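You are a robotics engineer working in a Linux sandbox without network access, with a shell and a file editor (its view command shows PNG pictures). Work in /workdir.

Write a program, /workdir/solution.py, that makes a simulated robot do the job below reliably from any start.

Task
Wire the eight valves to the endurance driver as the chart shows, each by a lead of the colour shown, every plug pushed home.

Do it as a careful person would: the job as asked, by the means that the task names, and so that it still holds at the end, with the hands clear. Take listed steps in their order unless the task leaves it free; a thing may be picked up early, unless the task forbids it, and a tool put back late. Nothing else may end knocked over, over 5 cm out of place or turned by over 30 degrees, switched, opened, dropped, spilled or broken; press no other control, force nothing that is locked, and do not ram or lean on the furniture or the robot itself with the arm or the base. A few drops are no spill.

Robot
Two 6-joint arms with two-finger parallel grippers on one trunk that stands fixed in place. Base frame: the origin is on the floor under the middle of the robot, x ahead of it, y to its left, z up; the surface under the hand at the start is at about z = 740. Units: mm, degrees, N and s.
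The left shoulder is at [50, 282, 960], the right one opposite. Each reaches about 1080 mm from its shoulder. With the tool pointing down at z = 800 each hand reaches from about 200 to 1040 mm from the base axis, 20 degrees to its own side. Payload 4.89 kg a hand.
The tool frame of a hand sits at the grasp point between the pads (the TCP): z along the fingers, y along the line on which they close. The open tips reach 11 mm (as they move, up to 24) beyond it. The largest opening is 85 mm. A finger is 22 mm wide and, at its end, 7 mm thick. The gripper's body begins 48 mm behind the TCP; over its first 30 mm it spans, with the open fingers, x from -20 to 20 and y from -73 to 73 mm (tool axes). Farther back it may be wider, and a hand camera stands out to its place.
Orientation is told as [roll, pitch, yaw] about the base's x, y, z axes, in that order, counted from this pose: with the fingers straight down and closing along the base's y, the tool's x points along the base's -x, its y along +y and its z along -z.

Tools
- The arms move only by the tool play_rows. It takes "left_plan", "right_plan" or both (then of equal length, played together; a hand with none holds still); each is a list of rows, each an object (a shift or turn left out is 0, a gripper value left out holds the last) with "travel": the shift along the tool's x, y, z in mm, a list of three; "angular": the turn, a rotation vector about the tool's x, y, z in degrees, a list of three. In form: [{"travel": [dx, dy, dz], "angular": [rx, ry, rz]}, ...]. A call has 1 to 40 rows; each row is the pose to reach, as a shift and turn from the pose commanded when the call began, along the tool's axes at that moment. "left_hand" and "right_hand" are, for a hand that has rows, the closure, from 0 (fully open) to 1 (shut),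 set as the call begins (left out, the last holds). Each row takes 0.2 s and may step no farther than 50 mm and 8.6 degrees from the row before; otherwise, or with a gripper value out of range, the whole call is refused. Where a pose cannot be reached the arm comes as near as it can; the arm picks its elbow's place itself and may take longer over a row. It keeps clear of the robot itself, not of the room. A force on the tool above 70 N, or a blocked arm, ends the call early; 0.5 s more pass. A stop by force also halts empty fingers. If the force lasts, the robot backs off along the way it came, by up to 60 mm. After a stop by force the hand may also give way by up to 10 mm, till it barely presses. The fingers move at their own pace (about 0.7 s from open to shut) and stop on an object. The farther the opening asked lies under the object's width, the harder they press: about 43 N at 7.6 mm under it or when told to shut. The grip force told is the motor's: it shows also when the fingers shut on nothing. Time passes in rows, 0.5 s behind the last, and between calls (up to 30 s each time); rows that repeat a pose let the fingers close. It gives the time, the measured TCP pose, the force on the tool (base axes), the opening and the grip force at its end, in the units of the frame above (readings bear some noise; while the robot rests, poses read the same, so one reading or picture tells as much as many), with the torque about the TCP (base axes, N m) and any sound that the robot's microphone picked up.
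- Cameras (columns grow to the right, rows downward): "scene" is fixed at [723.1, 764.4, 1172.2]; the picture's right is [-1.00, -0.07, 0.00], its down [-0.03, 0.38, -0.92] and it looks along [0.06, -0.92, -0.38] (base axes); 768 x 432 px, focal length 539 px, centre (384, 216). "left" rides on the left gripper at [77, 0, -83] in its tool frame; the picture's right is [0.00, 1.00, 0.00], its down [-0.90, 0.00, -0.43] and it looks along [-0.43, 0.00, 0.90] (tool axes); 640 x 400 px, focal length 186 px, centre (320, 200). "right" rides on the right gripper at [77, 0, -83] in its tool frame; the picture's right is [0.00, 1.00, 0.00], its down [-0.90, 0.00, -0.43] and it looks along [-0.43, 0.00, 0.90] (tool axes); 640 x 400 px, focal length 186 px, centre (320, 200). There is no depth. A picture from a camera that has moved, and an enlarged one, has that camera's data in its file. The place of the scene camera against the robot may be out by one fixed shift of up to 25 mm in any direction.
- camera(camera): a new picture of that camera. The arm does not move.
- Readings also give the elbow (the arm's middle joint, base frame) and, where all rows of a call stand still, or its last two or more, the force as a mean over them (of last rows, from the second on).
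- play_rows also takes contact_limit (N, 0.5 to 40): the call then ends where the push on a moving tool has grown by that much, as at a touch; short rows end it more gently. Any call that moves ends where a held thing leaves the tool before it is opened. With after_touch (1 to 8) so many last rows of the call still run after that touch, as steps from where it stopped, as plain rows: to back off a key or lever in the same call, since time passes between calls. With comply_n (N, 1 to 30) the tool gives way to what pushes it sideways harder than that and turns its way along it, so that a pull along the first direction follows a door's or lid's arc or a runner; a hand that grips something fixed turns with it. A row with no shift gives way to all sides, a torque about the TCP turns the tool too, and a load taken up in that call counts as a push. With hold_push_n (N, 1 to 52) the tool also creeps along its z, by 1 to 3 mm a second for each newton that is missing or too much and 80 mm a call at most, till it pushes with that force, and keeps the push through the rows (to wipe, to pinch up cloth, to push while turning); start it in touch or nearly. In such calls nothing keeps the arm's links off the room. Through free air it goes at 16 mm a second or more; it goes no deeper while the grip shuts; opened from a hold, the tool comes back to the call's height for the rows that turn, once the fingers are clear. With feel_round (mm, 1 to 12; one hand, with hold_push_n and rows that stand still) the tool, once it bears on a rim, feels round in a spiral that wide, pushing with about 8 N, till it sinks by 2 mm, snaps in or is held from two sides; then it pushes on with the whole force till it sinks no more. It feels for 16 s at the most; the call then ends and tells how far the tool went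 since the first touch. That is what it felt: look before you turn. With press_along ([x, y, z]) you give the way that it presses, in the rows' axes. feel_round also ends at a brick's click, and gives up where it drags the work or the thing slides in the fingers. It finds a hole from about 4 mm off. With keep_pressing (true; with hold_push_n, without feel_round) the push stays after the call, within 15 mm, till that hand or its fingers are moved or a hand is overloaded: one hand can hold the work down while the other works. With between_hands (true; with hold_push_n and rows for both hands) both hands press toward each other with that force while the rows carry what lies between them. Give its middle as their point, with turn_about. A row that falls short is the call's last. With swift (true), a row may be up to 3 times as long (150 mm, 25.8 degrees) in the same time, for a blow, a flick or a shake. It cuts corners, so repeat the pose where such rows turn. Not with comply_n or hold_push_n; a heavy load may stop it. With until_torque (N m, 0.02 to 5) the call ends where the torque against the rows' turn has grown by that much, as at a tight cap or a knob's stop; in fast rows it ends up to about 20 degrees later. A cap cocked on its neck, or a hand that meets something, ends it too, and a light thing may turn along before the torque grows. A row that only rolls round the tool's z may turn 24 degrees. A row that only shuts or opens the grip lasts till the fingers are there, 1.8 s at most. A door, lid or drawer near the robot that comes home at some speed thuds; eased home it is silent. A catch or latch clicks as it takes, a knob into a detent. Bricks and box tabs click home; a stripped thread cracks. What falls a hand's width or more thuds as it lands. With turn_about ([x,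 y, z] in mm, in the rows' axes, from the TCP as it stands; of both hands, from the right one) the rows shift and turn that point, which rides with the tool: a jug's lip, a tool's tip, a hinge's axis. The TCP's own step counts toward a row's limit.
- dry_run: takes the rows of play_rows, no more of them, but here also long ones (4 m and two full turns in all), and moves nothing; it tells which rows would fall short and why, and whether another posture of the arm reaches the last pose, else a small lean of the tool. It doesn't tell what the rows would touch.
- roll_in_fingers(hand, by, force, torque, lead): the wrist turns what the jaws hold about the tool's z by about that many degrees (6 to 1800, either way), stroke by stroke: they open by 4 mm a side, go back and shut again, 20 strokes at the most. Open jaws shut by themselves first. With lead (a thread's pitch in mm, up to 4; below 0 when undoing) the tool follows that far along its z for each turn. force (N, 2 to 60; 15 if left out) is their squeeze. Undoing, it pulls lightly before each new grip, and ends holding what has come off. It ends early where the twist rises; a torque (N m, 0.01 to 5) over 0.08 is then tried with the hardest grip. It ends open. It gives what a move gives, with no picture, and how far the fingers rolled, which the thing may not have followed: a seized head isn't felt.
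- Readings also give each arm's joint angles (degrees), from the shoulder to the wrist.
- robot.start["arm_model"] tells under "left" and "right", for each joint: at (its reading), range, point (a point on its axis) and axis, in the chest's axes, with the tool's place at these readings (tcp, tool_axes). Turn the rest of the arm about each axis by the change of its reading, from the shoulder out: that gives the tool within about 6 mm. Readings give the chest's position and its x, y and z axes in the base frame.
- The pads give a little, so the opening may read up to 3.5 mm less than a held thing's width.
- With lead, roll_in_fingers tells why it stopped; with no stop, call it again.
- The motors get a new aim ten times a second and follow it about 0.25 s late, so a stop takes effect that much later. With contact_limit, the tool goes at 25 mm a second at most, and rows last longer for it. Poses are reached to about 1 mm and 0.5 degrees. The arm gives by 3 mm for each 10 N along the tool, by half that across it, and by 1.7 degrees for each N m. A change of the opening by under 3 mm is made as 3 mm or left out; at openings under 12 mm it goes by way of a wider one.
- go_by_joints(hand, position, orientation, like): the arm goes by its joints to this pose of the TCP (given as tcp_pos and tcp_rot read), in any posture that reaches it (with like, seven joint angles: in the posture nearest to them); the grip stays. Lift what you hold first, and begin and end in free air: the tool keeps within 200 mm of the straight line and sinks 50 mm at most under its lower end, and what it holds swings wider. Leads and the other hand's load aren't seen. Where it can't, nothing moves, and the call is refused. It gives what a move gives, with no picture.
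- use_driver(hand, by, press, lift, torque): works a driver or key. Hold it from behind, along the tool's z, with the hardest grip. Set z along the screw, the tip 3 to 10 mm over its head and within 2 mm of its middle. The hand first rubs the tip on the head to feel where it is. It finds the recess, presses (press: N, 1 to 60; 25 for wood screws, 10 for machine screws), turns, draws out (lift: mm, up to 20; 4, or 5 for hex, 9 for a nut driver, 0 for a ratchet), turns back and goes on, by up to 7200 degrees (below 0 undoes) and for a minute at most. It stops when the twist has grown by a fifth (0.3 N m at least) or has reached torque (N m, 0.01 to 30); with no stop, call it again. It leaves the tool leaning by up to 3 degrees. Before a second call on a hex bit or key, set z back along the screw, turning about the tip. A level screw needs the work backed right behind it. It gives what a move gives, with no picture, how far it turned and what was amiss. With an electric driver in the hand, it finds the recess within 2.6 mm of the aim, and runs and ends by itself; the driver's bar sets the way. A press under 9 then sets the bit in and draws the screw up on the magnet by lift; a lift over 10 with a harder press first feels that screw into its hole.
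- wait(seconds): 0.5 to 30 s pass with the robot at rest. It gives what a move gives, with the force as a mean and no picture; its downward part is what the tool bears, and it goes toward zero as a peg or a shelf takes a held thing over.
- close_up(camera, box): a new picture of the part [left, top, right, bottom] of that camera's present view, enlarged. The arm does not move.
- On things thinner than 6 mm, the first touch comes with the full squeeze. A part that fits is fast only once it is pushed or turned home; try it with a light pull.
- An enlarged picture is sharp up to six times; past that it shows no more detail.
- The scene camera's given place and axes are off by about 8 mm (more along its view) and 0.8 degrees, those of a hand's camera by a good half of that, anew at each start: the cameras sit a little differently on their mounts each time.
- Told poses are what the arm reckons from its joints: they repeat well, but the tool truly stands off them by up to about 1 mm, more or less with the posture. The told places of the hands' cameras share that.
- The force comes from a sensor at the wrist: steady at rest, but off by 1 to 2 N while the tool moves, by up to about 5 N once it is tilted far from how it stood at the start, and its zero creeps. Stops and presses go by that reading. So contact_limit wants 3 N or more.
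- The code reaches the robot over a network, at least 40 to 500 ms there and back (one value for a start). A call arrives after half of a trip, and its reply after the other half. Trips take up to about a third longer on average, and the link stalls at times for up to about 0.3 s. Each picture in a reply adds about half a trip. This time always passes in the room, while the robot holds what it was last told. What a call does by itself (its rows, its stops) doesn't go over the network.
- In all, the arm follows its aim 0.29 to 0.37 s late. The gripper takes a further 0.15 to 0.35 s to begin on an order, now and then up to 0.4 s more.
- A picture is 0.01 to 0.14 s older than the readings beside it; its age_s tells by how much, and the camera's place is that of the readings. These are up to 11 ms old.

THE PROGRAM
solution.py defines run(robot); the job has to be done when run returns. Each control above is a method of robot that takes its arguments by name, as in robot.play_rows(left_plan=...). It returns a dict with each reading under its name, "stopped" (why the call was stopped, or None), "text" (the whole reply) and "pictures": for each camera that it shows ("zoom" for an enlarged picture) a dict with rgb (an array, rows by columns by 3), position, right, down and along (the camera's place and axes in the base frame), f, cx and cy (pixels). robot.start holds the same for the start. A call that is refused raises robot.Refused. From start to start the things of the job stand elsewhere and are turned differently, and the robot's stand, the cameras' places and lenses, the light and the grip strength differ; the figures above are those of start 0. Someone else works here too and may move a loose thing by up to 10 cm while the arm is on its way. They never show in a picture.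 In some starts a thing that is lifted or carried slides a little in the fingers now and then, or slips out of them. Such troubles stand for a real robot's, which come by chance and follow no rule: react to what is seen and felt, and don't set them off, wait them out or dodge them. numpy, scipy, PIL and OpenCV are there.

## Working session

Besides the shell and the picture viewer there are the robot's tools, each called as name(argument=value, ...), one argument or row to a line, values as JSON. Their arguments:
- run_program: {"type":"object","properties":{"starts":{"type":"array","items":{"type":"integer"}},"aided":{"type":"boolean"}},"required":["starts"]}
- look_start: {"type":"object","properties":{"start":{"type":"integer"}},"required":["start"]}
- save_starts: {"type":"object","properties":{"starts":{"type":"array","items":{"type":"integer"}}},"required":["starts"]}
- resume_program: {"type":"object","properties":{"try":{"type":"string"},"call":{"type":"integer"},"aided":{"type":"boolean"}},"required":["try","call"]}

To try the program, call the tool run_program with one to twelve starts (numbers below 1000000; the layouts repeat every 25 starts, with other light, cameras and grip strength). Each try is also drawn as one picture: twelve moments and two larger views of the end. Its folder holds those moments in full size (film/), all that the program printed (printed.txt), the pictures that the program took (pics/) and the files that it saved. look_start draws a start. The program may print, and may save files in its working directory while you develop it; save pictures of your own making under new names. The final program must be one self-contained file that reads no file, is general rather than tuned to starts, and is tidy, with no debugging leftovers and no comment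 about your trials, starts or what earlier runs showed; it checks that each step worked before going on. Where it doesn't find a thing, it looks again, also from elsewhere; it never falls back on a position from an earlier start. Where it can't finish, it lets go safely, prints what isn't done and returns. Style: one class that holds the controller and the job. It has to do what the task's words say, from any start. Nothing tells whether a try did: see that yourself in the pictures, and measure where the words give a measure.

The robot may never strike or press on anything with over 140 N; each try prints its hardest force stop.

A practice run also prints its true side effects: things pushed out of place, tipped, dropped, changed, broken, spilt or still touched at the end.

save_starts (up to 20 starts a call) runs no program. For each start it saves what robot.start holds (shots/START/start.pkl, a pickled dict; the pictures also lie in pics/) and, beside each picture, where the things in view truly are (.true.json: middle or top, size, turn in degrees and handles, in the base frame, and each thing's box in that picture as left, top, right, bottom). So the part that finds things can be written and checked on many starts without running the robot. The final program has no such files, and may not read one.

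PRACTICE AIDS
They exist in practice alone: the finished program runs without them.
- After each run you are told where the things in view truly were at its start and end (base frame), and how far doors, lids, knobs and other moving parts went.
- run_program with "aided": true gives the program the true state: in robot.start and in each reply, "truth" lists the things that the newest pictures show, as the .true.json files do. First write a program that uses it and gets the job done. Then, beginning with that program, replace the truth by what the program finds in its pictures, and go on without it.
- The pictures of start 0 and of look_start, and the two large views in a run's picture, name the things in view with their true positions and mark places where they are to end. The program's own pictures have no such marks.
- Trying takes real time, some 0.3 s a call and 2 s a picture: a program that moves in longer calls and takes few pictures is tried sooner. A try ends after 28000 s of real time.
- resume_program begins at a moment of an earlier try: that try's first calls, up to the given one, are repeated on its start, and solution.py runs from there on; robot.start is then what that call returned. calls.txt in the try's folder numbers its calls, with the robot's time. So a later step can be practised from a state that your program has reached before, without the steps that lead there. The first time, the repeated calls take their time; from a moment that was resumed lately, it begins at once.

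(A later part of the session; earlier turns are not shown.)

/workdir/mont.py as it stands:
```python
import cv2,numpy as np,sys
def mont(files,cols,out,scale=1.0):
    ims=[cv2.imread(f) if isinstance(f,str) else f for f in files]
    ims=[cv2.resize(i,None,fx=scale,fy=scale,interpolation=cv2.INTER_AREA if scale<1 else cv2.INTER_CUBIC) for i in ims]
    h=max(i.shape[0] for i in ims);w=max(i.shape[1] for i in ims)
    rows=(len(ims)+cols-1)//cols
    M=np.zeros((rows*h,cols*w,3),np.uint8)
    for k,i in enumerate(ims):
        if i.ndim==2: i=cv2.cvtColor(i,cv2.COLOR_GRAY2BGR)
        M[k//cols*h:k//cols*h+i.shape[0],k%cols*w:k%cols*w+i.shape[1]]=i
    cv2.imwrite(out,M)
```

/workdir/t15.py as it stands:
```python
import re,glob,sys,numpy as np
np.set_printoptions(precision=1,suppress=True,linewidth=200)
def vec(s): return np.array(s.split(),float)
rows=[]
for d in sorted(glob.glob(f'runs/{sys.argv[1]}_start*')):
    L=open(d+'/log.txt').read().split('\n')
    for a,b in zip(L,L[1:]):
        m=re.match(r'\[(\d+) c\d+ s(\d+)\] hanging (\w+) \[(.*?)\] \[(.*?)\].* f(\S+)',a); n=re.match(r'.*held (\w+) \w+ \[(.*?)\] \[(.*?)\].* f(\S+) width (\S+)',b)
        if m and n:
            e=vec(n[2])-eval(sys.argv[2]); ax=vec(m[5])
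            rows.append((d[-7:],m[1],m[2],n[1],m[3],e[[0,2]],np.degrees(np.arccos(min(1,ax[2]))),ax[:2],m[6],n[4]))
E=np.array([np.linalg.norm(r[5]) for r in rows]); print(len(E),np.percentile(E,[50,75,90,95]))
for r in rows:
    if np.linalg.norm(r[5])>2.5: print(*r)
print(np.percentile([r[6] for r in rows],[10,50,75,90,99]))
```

run_program(
  starts=[16,21,23,24,4,10],
)

```text
start 16: the program ran to its end; ended at 1894 s after 1293 calls; force stops 0; side effects: wr blue3 a on the floor; wr blue3 b on the floor; picture: runs/018_start16/film.png
truly, at the start (base frame, mm): yellow test lead middle [984.0, 421.0, 743.0]; yellow plug middle [881.0, 456.0, 747.0], turned -96.0 degrees; yellow plug middle [876.0, 408.0, 747.0], turned -96.0 degrees; blue test lead middle [996.0, 279.0, 744.0]; blue plug middle [903.0, 291.0, 747.0], turned -105.0 degrees; blue plug middle [891.0, 245.0, 747.0], turned -105.0 degrees; blue test lead middle [897.0, 132.0, 743.0]; blue plug middle [797.0, 172.0, 747.0], turned -98.0 degrees; blue plug middle [790.0, 124.0, 747.0], turned -98.0 degrees; yellow test lead middle [926.0, 254.0, 743.0]; yellow plug middle [823.0, 290.0, 747.0], turned -93.0 degrees; yellow plug middle [820.0, 242.0, 747.0], turned -93.0 degrees; blue test lead middle [937.0, -57.0, 743.0]; blue plug middle [854.0, -7.0, 747.0], turned -124.0 degrees; blue plug middle [827.0, -47.0, 747.0], turned -124.0 degrees; yellow test lead middle [925.0, 52.0, 743.0]
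truly, at the end (base frame, mm): yellow test lead middle [741.0, -9.0, 812.0]; yellow plug middle [711.0, 62.0, 807.0], turned 111.0 degrees; yellow plug middle [710.0, -76.0, 821.0], turned 8.0 degrees; blue test lead middle [740.0, 314.0, 839.0]; blue plug middle [710.0, 434.0, 821.0], turned 171.0 degrees; blue plug middle [710.0, 190.0, 807.0], turned 35.0 degrees; blue test lead middle [506.0, 126.0, 18.0]; yellow test lead middle [748.0, 305.0, 824.0]; yellow plug middle [710.0, 388.0, 821.0], turned 136.0 degrees; yellow plug middle [710.0, 222.0, 807.0], turned 13.0 degrees; blue test lead middle [745.0, -86.0, 826.0]; blue plug middle [710.0, -2.0, 807.0], turned 132.0 degrees; blue plug middle [710.0, -168.0, 821.0], turned 45.0 degrees; yellow test lead middle [740.0, 238.0, 828.0]; yellow plug middle [710.0, 342.0, 821.0], turned 179.0 degrees; yellow plug middle [710.0, 126.0, 807.0], turned 58.0 degrees
Setback: a plug has come out
Setback: the lead slipped out of the fingers
Setback: the lead slipped out of the fingers
Setback: the lead slipped out of the fingers
Setback: the lead slipped out of the fingers
Setback: a plug has come out
Setback: the arm does not reach its goal
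Setback: a plug has come out
Setback: the lead has caught on something
Setback: no free lead is within reach
Setback: no free lead is within reach
Setback: no free lead is within reach
Setback: no free lead is within reach
Setback: no free lead is within reach
Setback: no free lead is within reach
Setback: no free lead is within reach
Setback: no free lead is within reach
Setback: no free lead is within reach
Setback: no free lead is within reach
Setback: no free lead is within reach
Setback: no free lead is within reach
Setback: no free lead is within reach
Setback: no free lead is within reach
Setback: no free lead is within reach
Setback: no free lead is within reach
Setback: no free lead is within reach
Setback: no free lead is within reach
Setback: no free lead is within reach
Setback: no free lead is within reach
Setback: no free lead is within reach
Not done: channel 5 to valve F with a blue lead.

start 21: the program ran to its end; ended at 2116 s after 1094 calls; force stops 0; side effects: none; picture: runs/018_start21/film.png
truly, at the start (base frame, mm): yellow test lead middle [1016.0, 291.0, 743.0]; yellow plug middle [920.0, 339.0, 747.0], turned -104.0 degrees; yellow plug middle [908.0, 293.0, 747.0], turned -104.0 degrees; blue test lead middle [1032.0, 211.0, 743.0]; blue plug middle [936.0, 242.0, 747.0], turned -109.0 degrees; blue plug middle [921.0, 197.0, 747.0], turned -109.0 degrees; blue test lead middle [961.0, 22.0, 743.0]; blue plug middle [865.0, 71.0, 747.0], turned -104.0 degrees; blue plug middle [853.0, 24.0, 747.0], turned -104.0 degrees; yellow test lead middle [950.0, 143.0, 743.0]; yellow plug middle [845.0, 165.0, 747.0], turned -90.0 degrees; yellow plug middle [845.0, 117.0, 747.0], turned -90.0 degrees; blue test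 lead middle [987.0, -128.0, 743.0]; blue plug middle [885.0, -109.0, 747.0], turned -90.0 degrees; blue plug middle [885.0, -157.0, 747.0], turned -90.0 degrees; yellow test lead middle [911.0, -106.0, 744.0]
truly, at the end (base frame, mm): yellow test lead middle [750.0, 211.0, 824.0]; yellow plug middle [710.0, 288.0, 821.0], turned 120.0 degrees; yellow plug middle [710.0, 122.0, 807.0], turned -74.0 degrees; blue test lead middle [738.0, -114.0, 831.0]; blue plug middle [710.0, -6.0, 807.0], turned 143.0 degrees; blue plug middle [710.0, -222.0, 821.0], turned 43.0 degrees; blue test lead middle [746.0, -188.0, 823.0]; blue plug middle [710.0, -102.0, 807.0], turned 129.0 degrees; blue plug middle [710.0, -268.0, 821.0], turned 6.0 degrees; yellow test lead middle [754.0, -113.0, 807.0]; yellow plug middle [710.0, -37.0, 807.0], turned 136.0 degrees; yellow plug middle [710.0, -176.0, 821.0], turned 15.0 degrees; blue test lead middle [737.0, 215.0, 840.0]; blue plug middle [710.0, 334.0, 821.0], turned 168.0 degrees; blue plug middle [710.0, 90.0, 807.0], turned 55.0 degrees; yellow test lead middle [675.0, -172.0, 864.0]
Setback: the lead slipped out of the fingers
Setback: the plug sits badly in the fingers
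Setback: the lead slipped out of the fingers
Setback: a plug has come out
Setback: the lead slipped out of the fingers
Setback: a plug has come out
Setback: the lead slipped out of the fingers
Setback: the lead is no longer there
Setback: the lead is no longer there
Setback: the lead is no longer there
Setback: the lead is no longer there
Setback: the lead is no longer there
Setback: the lead is no longer there
Setback: the lead is no longer there
Setback: the lead is no longer there
Setback: the lead is no longer there
Setback: the lead is no longer there
Setback: the hanging plug is not in sight
All eight valves are wired.

start 23: the program ran to its end; ended at 2370 s after 1360 calls; force stops 0; side effects: none; picture: runs/018_start23/film.png
truly, at the start (base frame, mm): yellow test lead middle [1000.0, 354.0, 743.0]; yellow plug middle [892.0, 366.0, 747.0], turned -83.0 degrees; yellow plug middle [898.0, 319.0, 747.0], turned -84.0 degrees; blue test lead middle [960.0, 216.0, 743.0]; blue plug middle [862.0, 261.0, 747.0], turned -101.0 degrees; blue plug middle [852.0, 214.0, 747.0], turned -102.0 degrees; blue test lead middle [898.0, 53.0, 743.0]; blue plug middle [792.0, 73.0, 747.0], turned -87.0 degrees; blue plug middle [794.0, 25.0, 747.0], turned -87.0 degrees; yellow test lead middle [955.0, 144.0, 760.0]; yellow plug middle [905.0, 162.0, 747.0], turned -105.0 degrees; yellow plug middle [893.0, 116.0, 747.0], turned -105.0 degrees; blue test lead middle [996.0, -150.0, 743.0]; blue plug middle [912.0, -83.0, 747.0], turned -116.0 degrees; blue plug middle [891.0, -126.0, 747.0], turned -116.0 degrees; yellow test lead middle [895.0, -45.0, 743.0]
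truly, at the end (base frame, mm): yellow test lead middle [743.0, -112.0, 821.0]; yellow plug middle [710.0, -38.0, 807.0], turned 109.0 degrees; yellow plug middle [710.0, -176.0, 821.0], turned 6.0 degrees; blue test lead middle [724.0, 201.0, 859.0]; blue plug middle [710.0, 90.0, 807.0], turned -53.0 degrees; blue plug middle [710.0, 334.0, 821.0], turned -178.0 degrees; blue test lead middle [754.0, -183.0, 829.0]; blue plug middle [710.0, -102.0, 807.0], turned -176.0 degrees; blue plug middle [710.0, -268.0, 821.0], turned 15.0 degrees; yellow test lead middle [852.0, -165.0, 756.0]; yellow plug middle [884.0, -203.0, 747.0], turned -78.0 degrees; yellow plug middle [875.0, -89.0, 747.0], turned -173.0 degrees; blue test lead middle [745.0, -114.0, 838.0]; blue plug middle [710.0, -6.0, 807.0], turned 164.0 degrees; blue plug middle [710.0, -222.0, 821.0], turned 22.0 degrees; yellow test lead middle [761.0, 208.0, 861.0]
Setback: a plug has come out
Setback: the lead slipped out of the fingers
Setback: the lead slipped out of the fingers
Setback: the arm was stopped on its way: stopped in row 13 (left hand): the held thing left the tool; the commanded pose is now the measured one
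Setback: the lead slipped out of the fingers
Setback: the lead slipped out of the fingers
Setback: a plug has come out
Setback: the lead has caught on something
Setback: the lead slipped out of the fingers
Setback: the lead is no longer there
Setback: the lead slipped out of the fingers
Setback: the hanging plug is not in sight
Setback: the hanging plug is not in sight
Setback: the hanging plug is not in sight
Setback: the hanging plug is not in sight
Setback: the hanging plug is not in sight
Setback: the hanging plug is not in sight
Setback: the hanging plug is not in sight
Setback: the hanging plug is not in sight
Setback: the hanging plug is not in sight
Setback: the hanging plug is not in sight
Setback: the hanging plug is not in sight
Setback: the hanging plug is not in sight
Setback: the hanging plug is not in sight
Setback: the hanging plug is not in sight
Setback: the hanging plug is not in sight
Setback: the hanging plug is not in sight
Setback: the hanging plug is not in sight
Setback: the hanging plug is not in sight
Setback: the hanging plug is not in sight
Not done: channel 7 to valve H with a yellow lead.

start 24: the program ran to its end; ended at 1557 s after 1058 calls; force stops 0; side effects: none; picture: runs/018_start24/film.png
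truly, at the start (base frame, mm): yellow test lead middle [994.0, 409.0, 743.0]; yellow plug middle [886.0, 406.0, 747.0], turned -76.0 degrees; yellow plug middle [898.0, 360.0, 747.0], turned -76.0 degrees; blue test lead middle [925.0, 335.0, 743.0]; blue plug middle [817.0, 313.0, 747.0], turned -56.0 degrees; blue plug middle [844.0, 273.0, 747.0], turned -56.0 degrees; blue test lead middle [967.0, 105.0, 743.0]; blue plug middle [860.0, 123.0, 747.0], turned -87.0 degrees; blue plug middle [863.0, 75.0, 747.0], turned -87.0 degrees; yellow test lead middle [966.0, 187.0, 743.0]; yellow plug middle [859.0, 206.0, 747.0], turned -87.0 degrees; yellow plug middle [862.0, 158.0, 747.0], turned -87.0 degrees; blue test lead middle [985.0, -83.0, 743.0]; blue plug middle [882.0, -50.0, 747.0], turned -95.0 degrees; blue plug middle [879.0, -98.0, 747.0], turned -95.0 degrees; yellow test lead middle [949.0, 1.0, 743.0]
truly, at the end (base frame, mm): yellow test lead middle [742.0, -59.0, 812.0]; yellow plug middle [710.0, 13.0, 807.0], turned 120.0 degrees; yellow plug middle [710.0, -126.0, 821.0], turned 2.0 degrees; blue test lead middle [753.0, -145.0, 831.0]; blue plug middle [710.0, -52.0, 807.0], turned 154.0 degrees; blue plug middle [710.0, -218.0, 821.0], turned -49.0 degrees; blue test lead middle [750.0, 176.0, 816.0]; blue plug middle [709.0, 208.0, 761.0], turned -114.0 degrees; blue plug middle [711.0, 108.0, 808.0], turned -2.0 degrees; yellow test lead middle [747.0, 253.0, 822.0]; yellow plug middle [710.0, 338.0, 821.0], turned 158.0 degrees; yellow plug middle [710.0, 172.0, 807.0], turned -30.0 degrees; blue test lead middle [748.0, -63.0, 834.0]; blue plug middle [710.0, 44.0, 807.0], turned -164.0 degrees; blue plug middle [710.0, -172.0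, 821.0], turned 15.0 degrees; yellow test lead middle [740.0, -144.0, 846.0]
Setback: the lead slipped out of the fingers
Setback: a plug has come out
Setback: the lead slipped out of the fingers
Setback: the lead slipped out of the fingers
Setback: the lead slipped out of the fingers
Setback: the lead slipped out of the fingers
Setback: a plug has come out
Setback: the fingers do not get round the seated plug
Setback: the fingers do not get round the seated plug
Setback: the fingers do not get round the seated plug
Setback: the fingers do not get round the seated plug
Setback: the fingers do not get round the seated plug
Setback: the fingers do not get round the seated plug
Setback: the fingers do not get round the seated plug
Setback: the fingers do not get round the seated plug
Setback: the fingers do not get round the seated plug
Setback: the fingers do not get round the seated plug
Setback: the fingers do not get round the seated plug
Setback: the fingers do not get round the seated plug
Setback: the fingers do not get round the seated plug
Setback: the fingers do not get round the seated plug
Setback: the fingers do not get round the seated plug
Setback: the fingers do not get round the seated plug
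Setback: the fingers do not get round the seated plug
Setback: the fingers do not get round the seated plug
Setback: the fingers do not get round the seated plug
Setback: the fingers do not get round the seated plug
Setback: the fingers do not get round the seated plug
Setback: the fingers do not get round the seated plug
Setback: the fingers do not get round the seated plug
Not done: channel 3 to valve D with a blue lead.
Not done: channel 2 to valve A with a blue lead.

start 4: the program ran to its end; ended at 1965 s after 1082 calls; force stops 0; side effects: none; picture: runs/018_start4/film.png
truly, at the start (base frame, mm): yellow test lead middle [965.0, 302.0, 743.0]; yellow plug middle [867.0, 348.0, 747.0], turned -102.0 degrees; yellow plug middle [857.0, 301.0, 747.0], turned -102.0 degrees; blue test lead middle [1003.0, 184.0, 743.0]; blue plug middle [921.0, 254.0, 747.0], turned -118.0 degrees; blue plug middle [899.0, 211.0, 747.0], turned -118.0 degrees; blue test lead middle [973.0, 77.0, 743.0]; blue plug middle [865.0, 76.0, 747.0], turned -77.0 degrees; blue plug middle [876.0, 29.0, 747.0], turned -77.0 degrees; yellow test lead middle [917.0, 198.0, 744.0]; yellow plug middle [812.0, 205.0, 747.0], turned -79.0 degrees; yellow plug middle [821.0, 158.0, 747.0], turned -80.0 degrees; blue test lead middle [966.0, -160.0, 745.0]; blue plug middle [874.0, -104.0, 747.0], turned -107.0 degrees; blue plug middle [858.0, -150.0, 747.0], turned -105.0 degrees; yellow test lead middle [900.0, -109.0, 743.0]
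truly, at the end (base frame, mm): yellow test lead middle [760.0, -111.0, 839.0]; yellow plug middle [710.0, -38.0, 807.0], turned 136.0 degrees; yellow plug middle [710.0, -176.0, 821.0], turned -40.0 degrees; blue test lead middle [741.0, 213.0, 837.0]; blue plug middle [710.0, 334.0, 821.0], turned 176.0 degrees; blue plug middle [710.0, 90.0, 807.0], turned 13.0 degrees; blue test lead middle [758.0, -185.0, 846.0]; blue plug middle [710.0, -102.0, 807.0], turned 149.0 degrees; blue plug middle [710.0, -268.0, 821.0], turned 4.0 degrees; yellow test lead middle [740.0, 133.0, 825.0]; yellow plug middle [710.0, 242.0, 821.0], turned 122.0 degrees; yellow plug middle [710.0, 27.0, 807.0], turned 54.0 degrees; blue test lead middle [756.0, -116.0, 854.0]; blue plug middle [710.0, -6.0, 807.0], turned -151.0 degrees; blue plug middle [710.0, -222.0, 821.0], turned -15.0 degrees; yellow test lead middle [740.0, -198.0, 871.0]
Setback: a plug has come out
Setback: the lead slipped out of the fingers
Setback: a plug has come out
Setback: the lead slipped out of the fingers
Setback: the lead slipped out of the fingers
Setback: the lead slipped out of the fingers
Setback: the lead slipped out of the fingers
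Setback: the lead is no longer there
Setback: the lead is no longer there
Setback: a plug has come out
Setback: the plug sits badly in the fingers
All eight valves are wired.

start 10: the program ran to its end; ended at 1762 s after 1052 calls; force stops 0; side effects: none; picture: runs/018_start10/film.png
truly, at the start (base frame, mm): yellow test lead middle [985.0, 404.0, 743.0]; yellow plug middle [878.0, 424.0, 747.0], turned -88.0 degrees; yellow plug middle [880.0, 376.0, 747.0], turned -88.0 degrees; blue test lead middle [950.0, 240.0, 744.0]; blue plug middle [871.0, 316.0, 747.0], turned -124.0 degrees; blue plug middle [852.0, 278.0, 747.0], turned -125.0 degrees; blue test lead middle [931.0, 111.0, 743.0]; blue plug middle [827.0, 138.0, 747.0], turned -92.0 degrees; blue plug middle [826.0, 91.0, 747.0], turned -92.0 degrees; yellow test lead middle [921.0, 233.0, 746.0]; yellow plug middle [822.0, 242.0, 748.0], turned 76.0 degrees; yellow plug middle [822.0, 197.0, 747.0], turned 116.0 degrees; blue test lead middle [976.0, -108.0, 743.0]; blue plug middle [881.0, -56.0, 747.0], turned -105.0 degrees; blue plug middle [869.0, -102.0, 747.0], turned -105.0 degrees; yellow test lead middle [910.0, -27.0, 743.0]
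truly, at the end (base frame, mm): yellow test lead middle [750.0, -60.0, 820.0]; yellow plug middle [711.0, 11.0, 807.0], turned 113.0 degrees; yellow plug middle [710.0, -126.0, 821.0], turned 5.0 degrees; blue test lead middle [742.0, -67.0, 836.0]; blue plug middle [710.0, 44.0, 807.0], turned 121.0 degrees; blue plug middle [710.0, -172.0, 821.0], turned 2.0 degrees; blue test lead middle [752.0, -139.0, 823.0]; blue plug middle [710.0, -52.0, 807.0], turned 158.0 degrees; blue plug middle [710.0, -218.0, 821.0], turned -11.0 degrees; yellow test lead middle [744.0, 183.0, 834.0]; yellow plug middle [710.0, 77.0, 807.0], turned 155.0 degrees; yellow plug middle [710.0, 292.0, 821.0], turned -45.0 degrees; blue test lead middle [746.0, 175.0, 818.0]; blue plug middle [710.0, 246.0, 821.0], turned -180.0 degrees; blue plug middle [710.0, 107.0, 807.0], turned 44.0 degrees; yellow test lead middle [742.0, -138.0, 831.0]
Setback: a plug has come out
Setback: the lead slipped out of the fingers
Setback: the lead slipped out of the fingers
Setback: the lead slipped out of the fingers
Setback: the lead slipped out of the fingers
Setback: a plug has come out
Setback: the plug sits badly in the fingers
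Setback: a plug has come out
All eight valves are wired.
```

```bash
cd /workdir; f() { grep -E "FAULT|TROUBLE|SOUND|SHORT|regroup|STEP" runs/018_start$1/log.txt | cut -c1-170 | sed 's/plugged.*//' ; }; f 16 | grep -A26 "FAULT.*lead 7"; echo; f 24 | grep -A12 "FAULT.*lead 6"; ls runs/018_start16/ | grep ^n | tail -34 | head -14 | tr '\n' ' '; ls runs/018_start24/ | grep ^n | tail -30 | head -10 | tr '\n' ' '
```

```text
[1573 c983 s364] FAULT pull_driver lead 7
[1586 c990 s0] SOUND ['heard: pop']
[1593 c995 s0] SOUND ['heard: thud']
[1601 c1006 s370] TROUBLE Trouble('a plug has come out') [50.0, 22.8]
[1604 c1008 s370] regroup [50.0, 22.8] []
[1604 c1008 s370] STEP (8, 13, 'blue') held [] ready [] 
[1616 c1014 s0] SOUND ['heard: pop']
[1621 c1015 s0] SOUND ['heard: pop']
[1622 c1016 s370] TROUBLE Trouble('the lead has caught on something') [50.0, 49.6]
[1625 c1018 s370] regroup [50.0, 49.6] []
[1627 c1019 s0] SOUND ['heard: thud, thud']
[1629 c1020 s0] SOUND ['heard: thud, thud, thud']
[1629 c1020 s370] STEP (8, 13, 'blue') held [] ready [] 
[1637 c1027 s374] SHORT [('right', ([ 895. ,  -35.7, 1008.5]), ([ 900.75,  -20.01, 1000.4 ]))]
[1638 c1028 s374] SHORT [('right', ([ 895.4,  -32. , 1005.7]), ([ 900.75,  -20.01, 1000.4 ]))]
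[1640 c1029 s374] SHORT [('right', ([ 895.4,  -29.7, 1004.6]), ([ 900.75,  -20.01, 1000.4 ]))]
[1640 c1031 s376] TROUBLE Trouble('no free lead is within reach') [0.0, 0.0]
[1642 c1033 s376] regroup [0.0, 0.0] []
[1642 c1033 s376] STEP (8, 13, 'blue') held [] ready [] 
[1650 c1040 s380] SHORT [('right', ([ 894.8,  -35.6, 1008.2]), ([ 900.75,  -20.01, 1000.4 ]))]
[1651 c1041 s380] SHORT [('right', ([ 895.5,  -32.2, 1005.2]), ([ 900.75,  -20.01, 1000.4 ]))]
[1652 c1042 s380] SHORT [('right', ([ 894.8,  -29.4, 1004.2]), ([ 900.75,  -20.01, 1000.4 ]))]
[1652 c1044 s382] TROUBLE Trouble('no free lead is within reach') [0.0, 0.0]
[1655 c1046 s382] regroup [0.0, 0.0] []
[1655 c1046 s382] STEP (8, 13, 'blue') held [] ready [] 
[1663 c1053 s386] SHORT [('right', ([ 895.3,  -35.2, 1008.2]), ([ 900.75,  -20.01, 1000.4 ]))]
[1664 c1054 s386] SHORT [('right', ([ 895.1,  -32. , 1006. ]), ([ 900.75,  -20.01, 1000.4 ]))]

[1224 c849 s312] FAULT pull_valve lead 6
[1237 c856 s0] SOUND ['heard: pop']
[1249 c872 s318] TROUBLE Trouble('a plug has come out') [50.4, 23.7]
[1251 c874 s318] regroup [50.4, 23.7] []
[1251 c874 s318] STEP (6, 3, 'blue') held [] ready [] 
[1260 c878 s318] TROUBLE Trouble('the fingers do not get round the seated plug') [50.4, 23.7]
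[1262 c880 s318] regroup [50.4, 23.7] []
[1266 c882 s318] STEP (6, 3, 'blue') held [] ready [] 
[1273 c886 s318] TROUBLE Trouble('the fingers do not get round the seated plug') [50.4, 23.7]
[1275 c888 s318] regroup [50.4, 23.7] []
[1279 c890 s318] STEP (6, 3, 'blue') held [] ready [] 
[1286 c894 s318] TROUBLE Trouble('the fingers do not get round the seated plug') [50.4, 23.7]
[1288 c896 s318] regroup [50.4, 23.1] []
n045_carry.jpg n046_fault.jpg n047_trouble.jpg n048_unplugged.jpg n049_carry.jpg n050_done.jpg n051_lifted.jpg n052_carry.jpg n053_unplugged.jpg n054_fault.jpg n055_done.jpg n056_trouble.jpg n057_trouble.jpg n058_trouble.jpg n041_done.jpg n042_lifted.jpg n043_carry.jpg n044_unplugged.jpg n045_fault.jpg n046_done.jpg n047_trouble.jpg n048_trouble.jpg n049_trouble.jpg n050_trouble.jpg 
```

```bash
cd /workdir && f() { grep -E "FAULT|TROUBLE|SOUND|SHORT|regroup|STEP|hover|width [0-9.]*$" runs/018_start$1/log.txt | grep -v "\] held"| cut -c1-190 | sed 's/plugged.*//' ; }; f 23 | grep -A48 "FAULT.*lead 7"; ls runs/018_start23/ | grep ^n | tail -38 | head -22 | tr '\n' ' '
```

```text
n040_done.jpg n041_trouble.jpg n042_trouble.jpg n043_trouble.jpg n044_trouble.jpg n045_lifted.jpg n046_carry.jpg n047_done.jpg n048_lifted.jpg n049_carry.jpg n050_fault.jpg n051_trouble.jpg n052_unplugged.jpg n053_carry.jpg n054_done.jpg n055_lifted.jpg n056_trouble.jpg n057_trouble.jpg n058_trouble.jpg n059_trouble.jpg n060_trouble.jpg n061_lifted.jpg 
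```

```bash
cd /workdir && f() { grep -E "FAULT|TROUBLE|SOUND|SHORT|regroup|STEP|hover|width [0-9.]*$" runs/018_start$1/log.txt | grep -v "\] held"| cut -c1-150 | sed 's/plugged.*//' ; }; f 23 | grep -A70 "FAULT.*lead 5" | grep -v "STEP" | head -60; python - <<'E'
from mont import mont
import glob,cv2
def g(s,n): return glob.glob(f'runs/018_start{s}/n{n:03d}*')[0]
mont([g(16,54),g(16,56),g(16,57),g(24,45),g(24,48),'runs/018_start24/s317.jpg',g(23,41),g(23,55),g(23,56)],3,'v/a.png',0.85)
E
```

```text
[1230 c686 s250] FAULT pull_valve lead 5
[1244 c693 s0] SOUND ['heard: pop']
[1262 c709 s256] TROUBLE Trouble('a plug has come out') [50.4, 23.1]
[1267 c711 s256] regroup [50.4, 23.1] []
[1282 c717 s0] SOUND ['heard: pop']
[1296 c720 s256] TROUBLE Trouble('the lead has caught on something') [50.4, 50.4]
[1299 c722 s256] regroup [50.4, 50.4] []
[1308 c727 s259] hover left cost 30.3 along 5 at [925.96  90.83 746.69] hd -24 pitch 5 room [14.68 32.52] bend -1 open 24.1 blue [921.4   92.88 746.69
[1316 c731 s259] width 14.3
[1318 c732 s259] TROUBLE Trouble('the lead slipped out of the fingers') [0.0, 5.9]
[1322 c735 s259] regroup [0.0, 5.9] []
[1334 c742 s262] TROUBLE Trouble('the lead is no longer there') [0.0, 60.5]
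[1338 c744 s262] regroup [0.0, 60.5] []
[1350 c751 s265] hover right cost 39.2 along 47.4 at [ 856.86 -103.6   744.5 ] hd 23 pitch 0 room [37.9 19.8] bend 14 open 15.2 yellow [ 810.74 -113.8
[1358 c755 s265] width 2.9
[1508 c840 s307] hover left cost 46.4 along 0 at [915.37  97.13 746.75] hd -35 pitch 5 room [11.46 32.52] bend 2 open 22.4 blue [915.37  97.13 746.75]
[1515 c844 s307] width 14.1
[1619 c901 s335] FAULT inner_over lead 6
[1628 c905 s335] TROUBLE Trouble('the lead slipped out of the fingers') [23.5, 0.0]
[1633 c908 s335] regroup [23.5, 0.0] []
[1651 c916 s0] SOUND ['heard: pop']
[1762 c971 s357] hover right cost 24.7 along 0 at [ 819.16 -269.73  748.61] hd 84 pitch 0 room [32.52 32.52] bend -6 open 26.0 yellow [ 819.16 -269.73
[1770 c975 s357] width 13.6
[1800 c993 s370] TROUBLE Trouble('the hanging plug is not in sight') [70.4, 13.6]
[1807 c996 s370] regroup [70.4, 13.6] ['right']
[1823 c1012 s382] TROUBLE Trouble('the hanging plug is not in sight') [70.4, 13.6]
[1829 c1015 s382] regroup [70.4, 13.6] ['right']
[1847 c1031 s394] TROUBLE Trouble('the hanging plug is not in sight') [70.4, 13.6]
[1854 c1034 s394] regroup [70.4, 13.6] ['right']
[1862 c1045 s402] TROUBLE Trouble('the hanging plug is not in sight') [70.4, 13.6]
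[1872 c1048 s402] regroup [70.4, 13.6] ['right']
[1896 c1065 s415] TROUBLE Trouble('the hanging plug is not in sight') [70.4, 13.6]
[1903 c1068 s415] regroup [70.4, 13.6] ['right']
[1927 c1079 s418] hover right cost 23.4 along 0 at [ 892.18 -193.86  747.68] hd -35 pitch 0 room [32.52 32.52] bend 2 open 26.0 yellow [ 892.18 -193.8
[1934 c1083 s418] width 14.1
[1958 c1100 s430] TROUBLE Trouble('the hanging plug is not in sight') [70.0, 13.6]
[1964 c1103 s430] regroup [70.0, 13.6] ['right']
[1972 c1113 s437] TROUBLE Trouble('the hanging plug is not in sight') [70.0, 13.6]
[1982 c1116 s437] regroup [70.0, 13.6] ['right']
[1989 c1123 s441] TROUBLE Trouble('the hanging plug is not in sight') [70.0, 13.6]
[1996 c1126 s441] regroup [70.0, 13.6] ['right']
```

View /workdir/v/a.png

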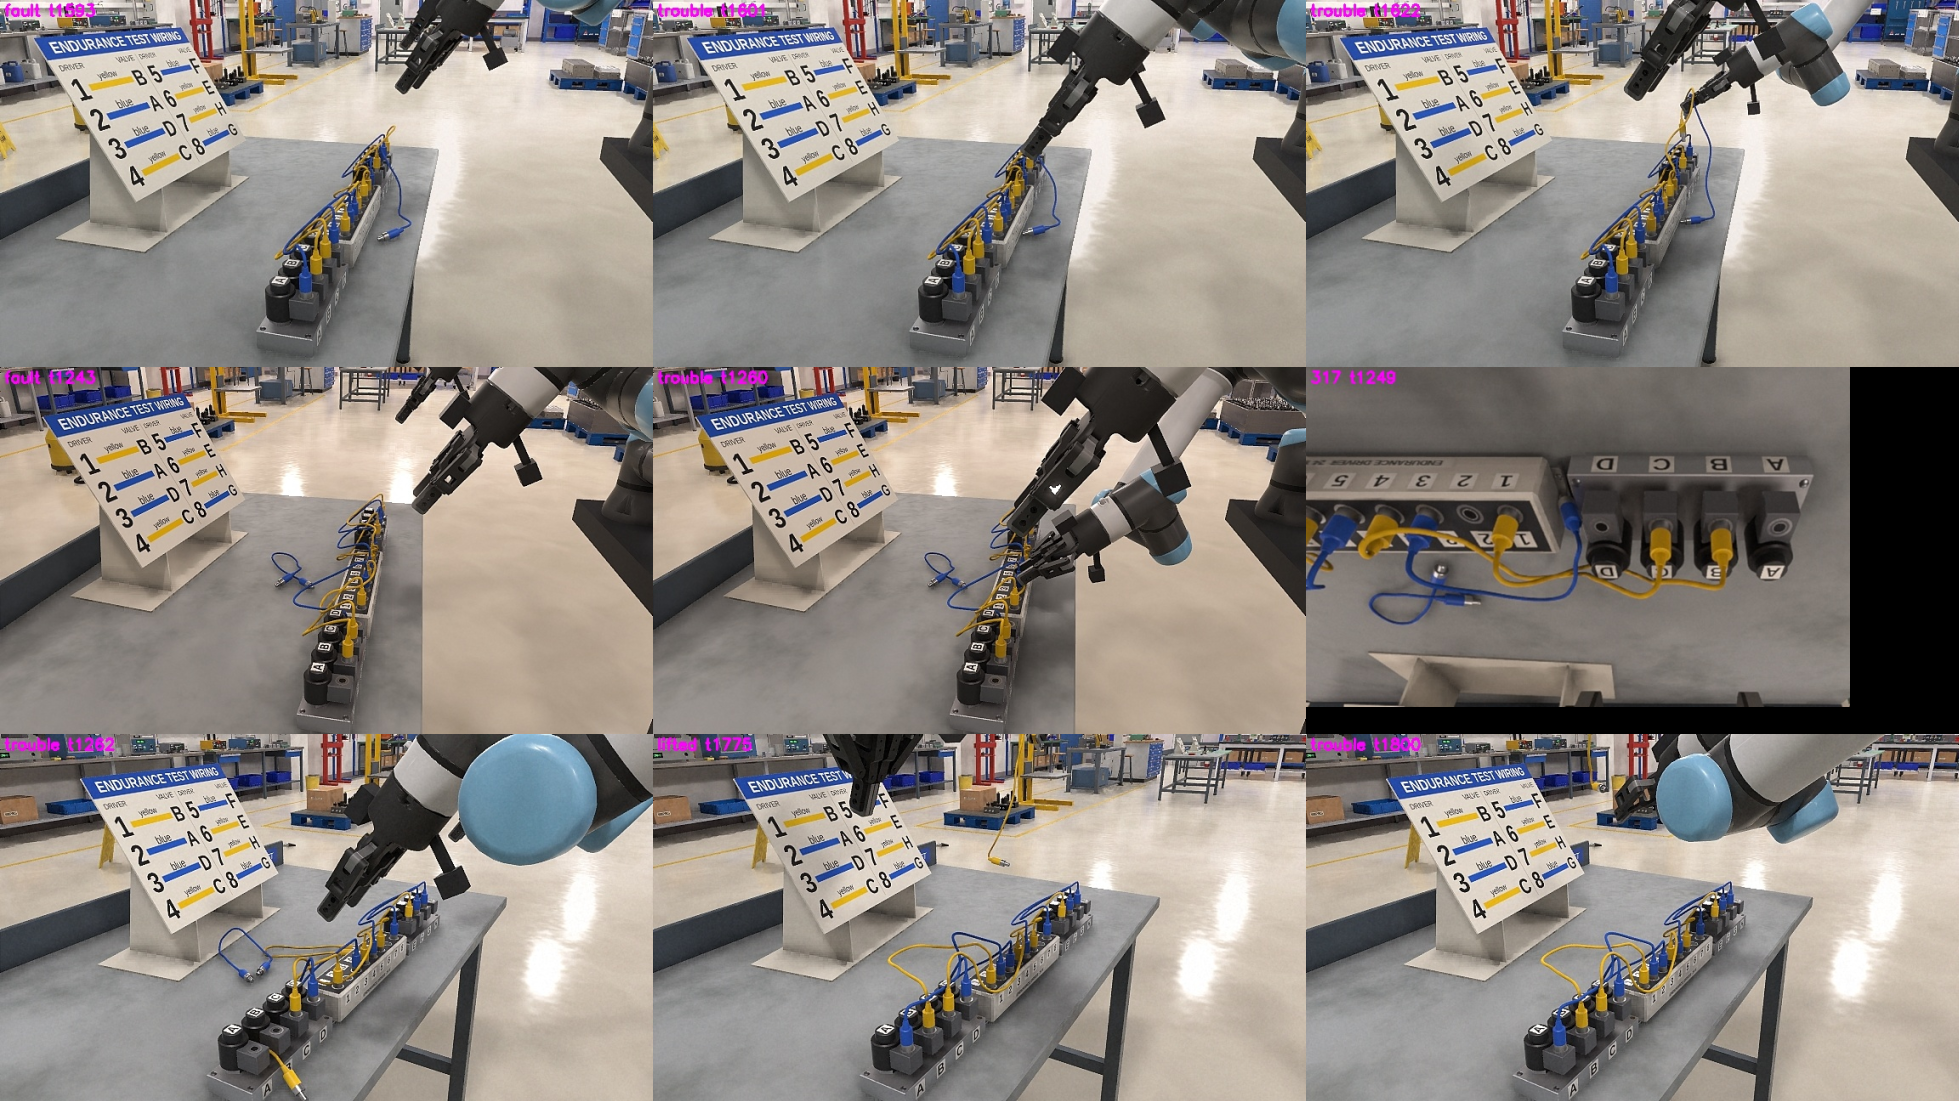

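```bash
cd /workdir && python t15.py 017 "[5,0,15.5]" | cut -c1-150; python t15.py 018 "[5,0,15.5]" | cut -c1-150 | tail -22; grep -h -B3 "sits badly" runs/01[78]_start*/log.txt | cut -c1-170
```

```text
217 [1.2 1.8 2.4 2.8]
start11 281 72 left blue [-0.4 -2.8] 0.0 [ 0.1 -0. ] 0.94 0.96
start11 505 134 left yellow [ 0.1 -2.6] 31.78833061705162 [0.4 0.3] 0.85 0.97
start11 617 164 left yellow [ 1.  -2.5] 32.85988037888911 [0.5 0.3] 0.91 0.99
start12 300 85 left yellow [ 1.3 -2.5] 32.85988037888911 [0.5 0.2] 0.92 1.00
start12 418 118 left yellow [ 1.7 -2.6] 31.78833061705162 [0.5 0.2] 0.95 0.97
start12 600 164 left blue [ 1.4 -2.3] 0.0 [0.1 0. ] 0.97 1.00
start12 727 202 left yellow [ 3.  -2.2] 32.85988037888911 [0.5 0.2] 0.97 0.99
start12 823 225 left blue [ 1.9 -1.8] 0.0 [0.1 0. ] 0.99 1.00
start13 790 162 left yellow [0.1 2.7] 8.109614455994183 [ 0.1 -0. ] 0.94 0.99
start16 418 113 right yellow [ 2.2 -1.3] 32.85988037888911 [ 0.5 -0.2] 0.94 0.99
start16 1107 266 right blue [ 0.  -3.1] 35.90406858331717 [-0.3 -0.5] 0.90 0.95
start16 1265 290 left blue [ 1.5 -2.6] 29.541360500142794 [0.2 0.5] 0.87 0.95
start16 1462 330 right blue [-0.3 -3.4] 35.90406858331717 [-0.2 -0.6] 0.87 0.92
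start16 1620 354 left blue [ 1.4 -4.1] 32.85988037888911 [0.1 0.5] 0.88 0.94
start19 820 196 right yellow [ 1.8 -2.2] 32.85988037888911 [ 0.5 -0.3] 0.97 0.99
start21 450 80 right blue [ 0.1 -3. ] 18.194872338766785 [ 0.1 -0.3] 0.89 0.90
start21 708 125 right blue [ 1.5 -3.2] 16.260204708311967 [ 0.1 -0.3] 0.93 0.99
start21 2522 437 right blue [ 0.5 -2.6] 16.260204708311967 [ 0.1 -0.3] 0.96 1.00
start21 2756 477 right blue [ 0.7 -3.4] 14.069867747572133 [ 0.1 -0.3] 0.90 0.94
start21 2990 517 right blue [ 1.2 -2.3] 14.069867747572133 [ 0.1 -0.2] 0.94 1.00
[ 0.  16.3 30.7 32.9 35.9]
131 [1.4 1.9 2.6 3. ]
start10 1325 281 left yellow [-2.9 -1.4] 0.0 [-0.   0.1] 0.95 0.95
start10 1581 341 left blue [-3.4  0.8] 28.35763657632798 [-0.3  0.4] 0.95 1.00
start16 924 213 right yellow [ 1.7 -2. ] 24.494648471419676 [ 0.4 -0.2] 0.95 1.00
start16 1036 243 right blue [ 1.2 -3.6] 31.78833061705162 [-0.  -0.5] 0.97 0.97
start16 1497 346 left yellow [-0.9  2.5] 31.78833061705162 [-0.4 -0.4] 0.92 0.99
start21 1465 268 right yellow [-0.5 -3. ] 24.494648471419676 [-0.4  0.1] 0.88 0.96
start21 2048 391 left yellow [ 0.3 -2.7] 11.478340954533579 [ 0.  -0.2] 0.95 0.95
start23 1044 212 right yellow [ 2.3 -1.4] 30.68341710897582 [ 0.5 -0.1] 1.00 0.99
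start23 1581 328 left blue [2.6 0.2] 28.35763657632798 [ 0.1 -0.5] 0.94 0.97
start24 276 74 left yellow [ 1.3 -2.7] 32.85988037888911 [0.5 0.3] 0.81 0.90
start24 811 203 left blue [ 1.5 -2.5] 30.68341710897582 [0.5 0.2] 0.96 0.99
start24 882 222 right blue [ 1.2 -4.2] 39.646111146973716 [-0.5 -0.4] 0.91 0.94
_start4 240 46 right yellow [ 0.8 -3.8] 21.56518501524267 [-0.3 -0.2] 0.79 0.88
_start4 709 134 right blue [ 2.3 -1.3] 38.73942459785565 [ 0.5 -0.4] 0.97 0.92
_start4 1489 290 right blue [ 1.1 -2.4] 37.81448850601414 [-0.3 -0.5] 0.87 0.92
_start4 1879 373 right blue [ 6.5 -9.2] 29.541360500142794 [ 0.  -0.5] 0.87 0.96
[ 0.  29.5 32.3 35.9 39.6]
[848 c580 s235] held left blue [ 6.84 -1.05 13.71] [-0.82 -0.   -0.58] tip [31.89 -1.04 31.45] s0.00 f0.99 width 14.3
[848 c581 s236] held right None width 2.7
[848 c582 s237] held right None width 2.7
[848 c582 s237] TROUBLE Trouble('the plug sits badly in the fingers') [14.3, 2.7]
--
[1369 c705 s269] hanging blue [ 897.72  -18.2  1057.39] [ 0.01 -0.52  0.85] tip [ 897.36   -2.24 1031.17] s0.86 f0.90
[1374 c708 s270] held left None width 3.2
[1374 c709 s271] held left None width 3.2
[1374 c709 s271] TROUBLE Trouble('the plug sits badly in the fingers') [3.2, 14.8]
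--
[1394 c836 s296] push 10 0 0 -11.0: off [-0.13  0.48 -6.19] F [-1.1  0.4  9.4] False
[1396 c838 s297] held left None width 1.9
[1396 c839 s298] held left None width 1.9
[1396 c839 s298] TROUBLE Trouble('the plug sits badly in the fingers') [1.9, 22.8]
--
[355 c190 s64] push 12 0 0 -11.0: off [-0.96  0.33 -9.66] F [ 0.4 -0.3  1.3] False
[357 c192 s65] held right None width 2.7
[357 c193 s66] held right None width 2.7
[357 c193 s66] TROUBLE Trouble('the plug sits badly in the fingers') [14.8, 2.7]
--
[1879 c1029 s373] hanging blue [ 843.56    2.85 1045.37] [ 0.02 -0.49  0.87] tip [ 842.97   17.94 1018.64] s1.00 f0.87
[1884 c1032 s374] held right blue [11.52 -0.53  6.33] [-0.82  0.02 -0.57] tip [36.84 -1.16 23.69] s1.00 f0.96 width 13.7
[1884 c1033 s375] held right blue [11.45 -0.52  6.45] [-0.83  0.02 -0.56] tip [36.82 -1.12 23.73] s1.00 f0.96 width 13.7
[1884 c1033 s375] TROUBLE Trouble('the plug sits badly in the fingers') [14.1, 13.7]
```

```bash
cd /workdir && for s in 21 4; do grep -E "survey|hover|no longer|SHORT" runs/018_start$s/log.txt | grep -B2 -A1 "no longer" | cut -c1-250 | head -14; echo; done; grep -h SHORT runs/018_start{21,4,10,23,24}/log.txt | cut -c1-150 | head -20
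```

```text
[1575 c811 s283] hover right cost 21.0 along 0 at [ 889.48 -157.14  746.97] hd -1 pitch 0 room [32.52 32.52] bend -1 open 26.0 blue [ 889.48 -157.14  746.97] [ 1.   -0.01 -0.02] tip [ 858.79 -156.85  747.57] s1.00 f0.77
[1702 c882 s311] survey left cost 86.1 along 0 at [772.32 145.33 747.94] hd -57 pitch -15 room [2.8  1.48] bend -76 open 18.0 yellow [772.32 145.33 747.94] [ 0.52 -0.81  0.26] tip [756.31 170.26 739.9 ] s0.70 f0.36
[1708 c884 s312] TROUBLE Trouble('the lead is no longer there') [60.0, 0.0]
[1719 c891 s314] survey left cost 85.9 along 92.4 at [963.78 108.63 742.89] hd -71 pitch 20 room [37.9 37.9] bend -78 open 15.2 yellow [971.56  22.88 745.48] [ 0.49  0.85 -0.19] tip [956.47  -3.24 751.17] s0.97 f0.66
[1725 c893 s315] TROUBLE Trouble('the lead is no longer there') [60.4, 0.0]
[1737 c900 s317] survey left cost 87.9 along 74.4 at [958.47 127.73 742.89] hd -78 pitch 20 room [37.9 37.9] bend -86 open 15.2 yellow [982.31  61.09 746.74] [-0.24  0.84 -0.49] tip [989.61  35.32 761.75] s0.73 f0.35
[1743 c902 s318] TROUBLE Trouble('the lead is no longer there') [60.4, 0.0]
[1755 c909 s320] survey left cost 90.3 along 92.4 at [956.18 139.75 742.89] hd -83 pitch 20 room [37.9 37.9] bend -80 open 15.2 yellow [982.31  58.73 747.2 ] [-0.11  0.71 -0.69] tip [985.59  36.9  768.53] s0.73 f0.37
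[1761 c911 s321] TROUBLE Trouble('the lead is no longer there') [60.4, 0.0]
[1774 c918 s323] survey left cost 91.4 along 38.4 at [967.28  95.53 745.39] hd -72 pitch 25 room [35.96 37.9 ] bend -76 open 15.2 yellow [981.98  62.28 746.77] [-0.28  0.88 -0.38] tip [990.61  35.23 758.46] s0.73 f0.35
[1780 c920 s324] TROUBLE Trouble('the lead is no longer there') [59.7, 0.0]
[1791 c927 s326] survey left cost 109.9 along 56.4 at [961.62 115.11 743.39] hd -75 pitch 20 room [37.9 37.9] bend -87 open 15.2 yellow [981.07  63.01 747.2 ] [-0.36  0.9  -0.24] tip [992.14  35.35 754.6 ] s0.73 f0.39
[1798 c929 s327] TROUBLE Trouble('the lead is no longer there') [60.0, 0.0]
[1810 c936 s329] survey left cost 136.5 along 65.4 at [964.11 107.92 742.89] hd -72 pitch 20 room [37.9 37.9] bend -87 open 15.2 yellow [983.12  56.44 747.17] [-0.    0.59 -0.81] tip [983.14  38.44 772.04] s0.75 f0.36

[1348 c755 s260] hover left cost 23.8 along 0 at [925.15 250.43 747.04] hd -28 pitch 0 room [24.67 32.52] bend 1 open 26.0 blue [925.15 250.43 747.04] [ 0.89 -0.46 -0.01] tip [897.96 264.67 747.25] s1.00 f0.73
[1550 c863 s301] survey right cost 32.6 along 56.4 at [ 851.85 -119.7   743.59] hd -19 pitch 0 room [37.9 37.9] bend 93 open 15.2 yellow [ 798.29 -102.24  748.89] [ 0.94 -0.34  0.05] tip [769.49 -91.73 747.4 ] s0.78 f0.81
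[1554 c865 s302] TROUBLE Trouble('the lead is no longer there') [0.0, 60.0]
[1565 c872 s304] survey right cost 35.4 along 74.4 at [ 868.78 -125.53  743.09] hd -18 pitch 0 room [37.9 37.9] bend 92 open 15.2 yellow [ 798.19 -102.27  748.95] [ 0.94 -0.34  0.07] tip [769.37 -91.9  746.93] s0.82 f0.89
[1570 c874 s305] TROUBLE Trouble('the lead is no longer there') [0.0, 60.0]
[1581 c881 s307] survey right cost 39.0 along 92.4 at [ 886.19 -130.59  743.09] hd -15 pitch 0 room [37.9 37.9] bend 92 open 15.2 yellow [ 798.42 -102.18  748.93] [ 0.93 -0.35  0.07] tip [769.78 -91.36 746.66] s0.83 f0.86

[374 c199 s66] SHORT [('right', ([ 842.3,   -4. , 1067.6]), ([ 842.03,   -4.42, 1063.29]))]
[402 c215 s75] SHORT [('right', ([ 831.6,    3.1, 1026.6]), ([ 831.75,    4.24, 1031.23]))]
[1956 c1010 s362] SHORT [('right', ([ 834.1,  -80.4, 1247.9]), ([ 835.3 ,  -43.27, 1346.2 ])), ('left', ([ 846.6,   66.4, 1149.8]), ([ 869.66,   -9.38
[1957 c1011 s362] SHORT [('right', ([ 834.6,  -78.1, 1253. ]), ([ 835.3 ,  -43.27, 1346.2 ])), ('left', ([ 845.2,   66.5, 1149.1]), ([ 869.66,   -9.38
[1959 c1012 s362] SHORT [('right', ([ 834.8,  -77. , 1257.6]), ([ 835.3 ,  -43.27, 1346.2 ])), ('left', ([ 844.7,   66.5, 1147.5]), ([ 869.66,   -9.38
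[1976 c1023 s366] SHORT [('left', ([ 668.8,  313. , 1064.6]), ([ 670.17,  310.65, 1070.39]))]
[1429 c852 s298] SHORT [('left', ([ 841.8,    3.2, 1064.7]), ([ 842.57,    4.07, 1060.49]))]
[1463 c872 s310] SHORT [('left', ([ 844.4,   -7.6, 1031.9]), ([ 844.73,   -8.78, 1035.54]))]
[2037 c1149 s449] SHORT [('right', ([ 877. , -195.8,  791.6]), ([ 880.06, -192.93,  790.5 ]))]
```

```bash
cd /workdir && python - <<'E'
from mont import mont
import glob,cv2
mont([f'runs/018_start21/s{i}.jpg' for i in (310,312,315,316,318)]+[f'runs/018_start4/s{i}.jpg' for i in (301,302,308)]+[sorted(glob.glob('runs/018_start21/n*trouble*'))[-1]],3,'v/a.png',0.85)
E
grep -E "survey|hover" runs/018_start21/log.txt | tail -3 | cut -c1-230; grep -A12 "c1012 s362" runs/018_start21/log.txt | cut -c1-200
```

```text
[1868 c966 s340] survey left cost 97.3 along 38.4 at [783.79 113.54 745.39] hd 87 pitch 0 room [11.09  2.85] bend -79 open 7.5 yellow [771.34 147.04 747.32] [ 0.58 -0.76  0.28] tip [753.45 170.42 738.6 ] s0.70 f0.44
[1887 c975 s343] survey left cost 168.3 along 38.4 at [980.79  54.6  745.39] hd -36 pitch 20 room [2.44 2.52] bend -90 open 7.2 yellow [1016.64   50.43  747.2 ] [-0.93 -0.11 -0.34] tip [1045.31   53.87  757.62] s0.94 f0.70
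[1893 c977 s344] hover left cost 176.0 along 38.4 at [978.34  57.93 745.39] hd -47 pitch 25 room [2.44 2.52] bend -84 open 7.2 yellow [1015.69   51.49  749.26] [-1.    0.08  0.  ] tip [1046.29   48.95  749.13] s1.00 f0.74
[1959 c1012 s362] SHORT [('right', ([ 834.8,  -77. , 1257.6]), ([ 835.3 ,  -43.27, 1346.2 ])), ('left', ([ 844.7,   66.5, 1147.5]), ([ 869.66,   -9.38, 1098.93]))]
[1966 c1016 s363] hanging None
[1966 c1017 s364] hanging None
[1966 c1018 s365] hanging None
[1966 c1019 s366] hanging None
[1966 c1019 s366] TROUBLE Trouble('the hanging plug is not in sight') [70.4, 14.5]
[1973 c1022 s366] regroup [70.4, 14.5] ['right']
[1976 c1023 s366] SHORT [('left', ([ 668.8,  313. , 1064.6]), ([ 670.17,  310.65, 1070.39]))]
[1978 c1024 s366] STEP (10, 15, 'yellow') held ['right'] ready ['right'] plugged [0, 1, 2, 3, 4, 5, 6, 7, 8, 9, 11, 12, 13, 14]
[1984 c1027 s367] hanging yellow [ 902.89  -63.36 1027.92] [-0.18 -0.02  0.98] tip [908.42 -62.6  997.73] s0.97 f0.91
[1984 c1028 s368] hanging yellow [ 767.82  -61.09 1026.27] [0.2  0.   0.98] tip [761.62 -61.19 996.2 ] s0.91 f0.90
[1984 c1029 s369] hanging yellow [ 753.78    4.21 1027.11] [ 0.31 -0.24  0.92] tip [744.27  11.44 998.83] s0.91 f0.91
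[1995 c1031 s370] hanging yellow [ 877.01   -9.68 1019.64] [-0.07 -0.2   0.98] tip [879.13  -3.63 989.61] s0.95 f0.94
```

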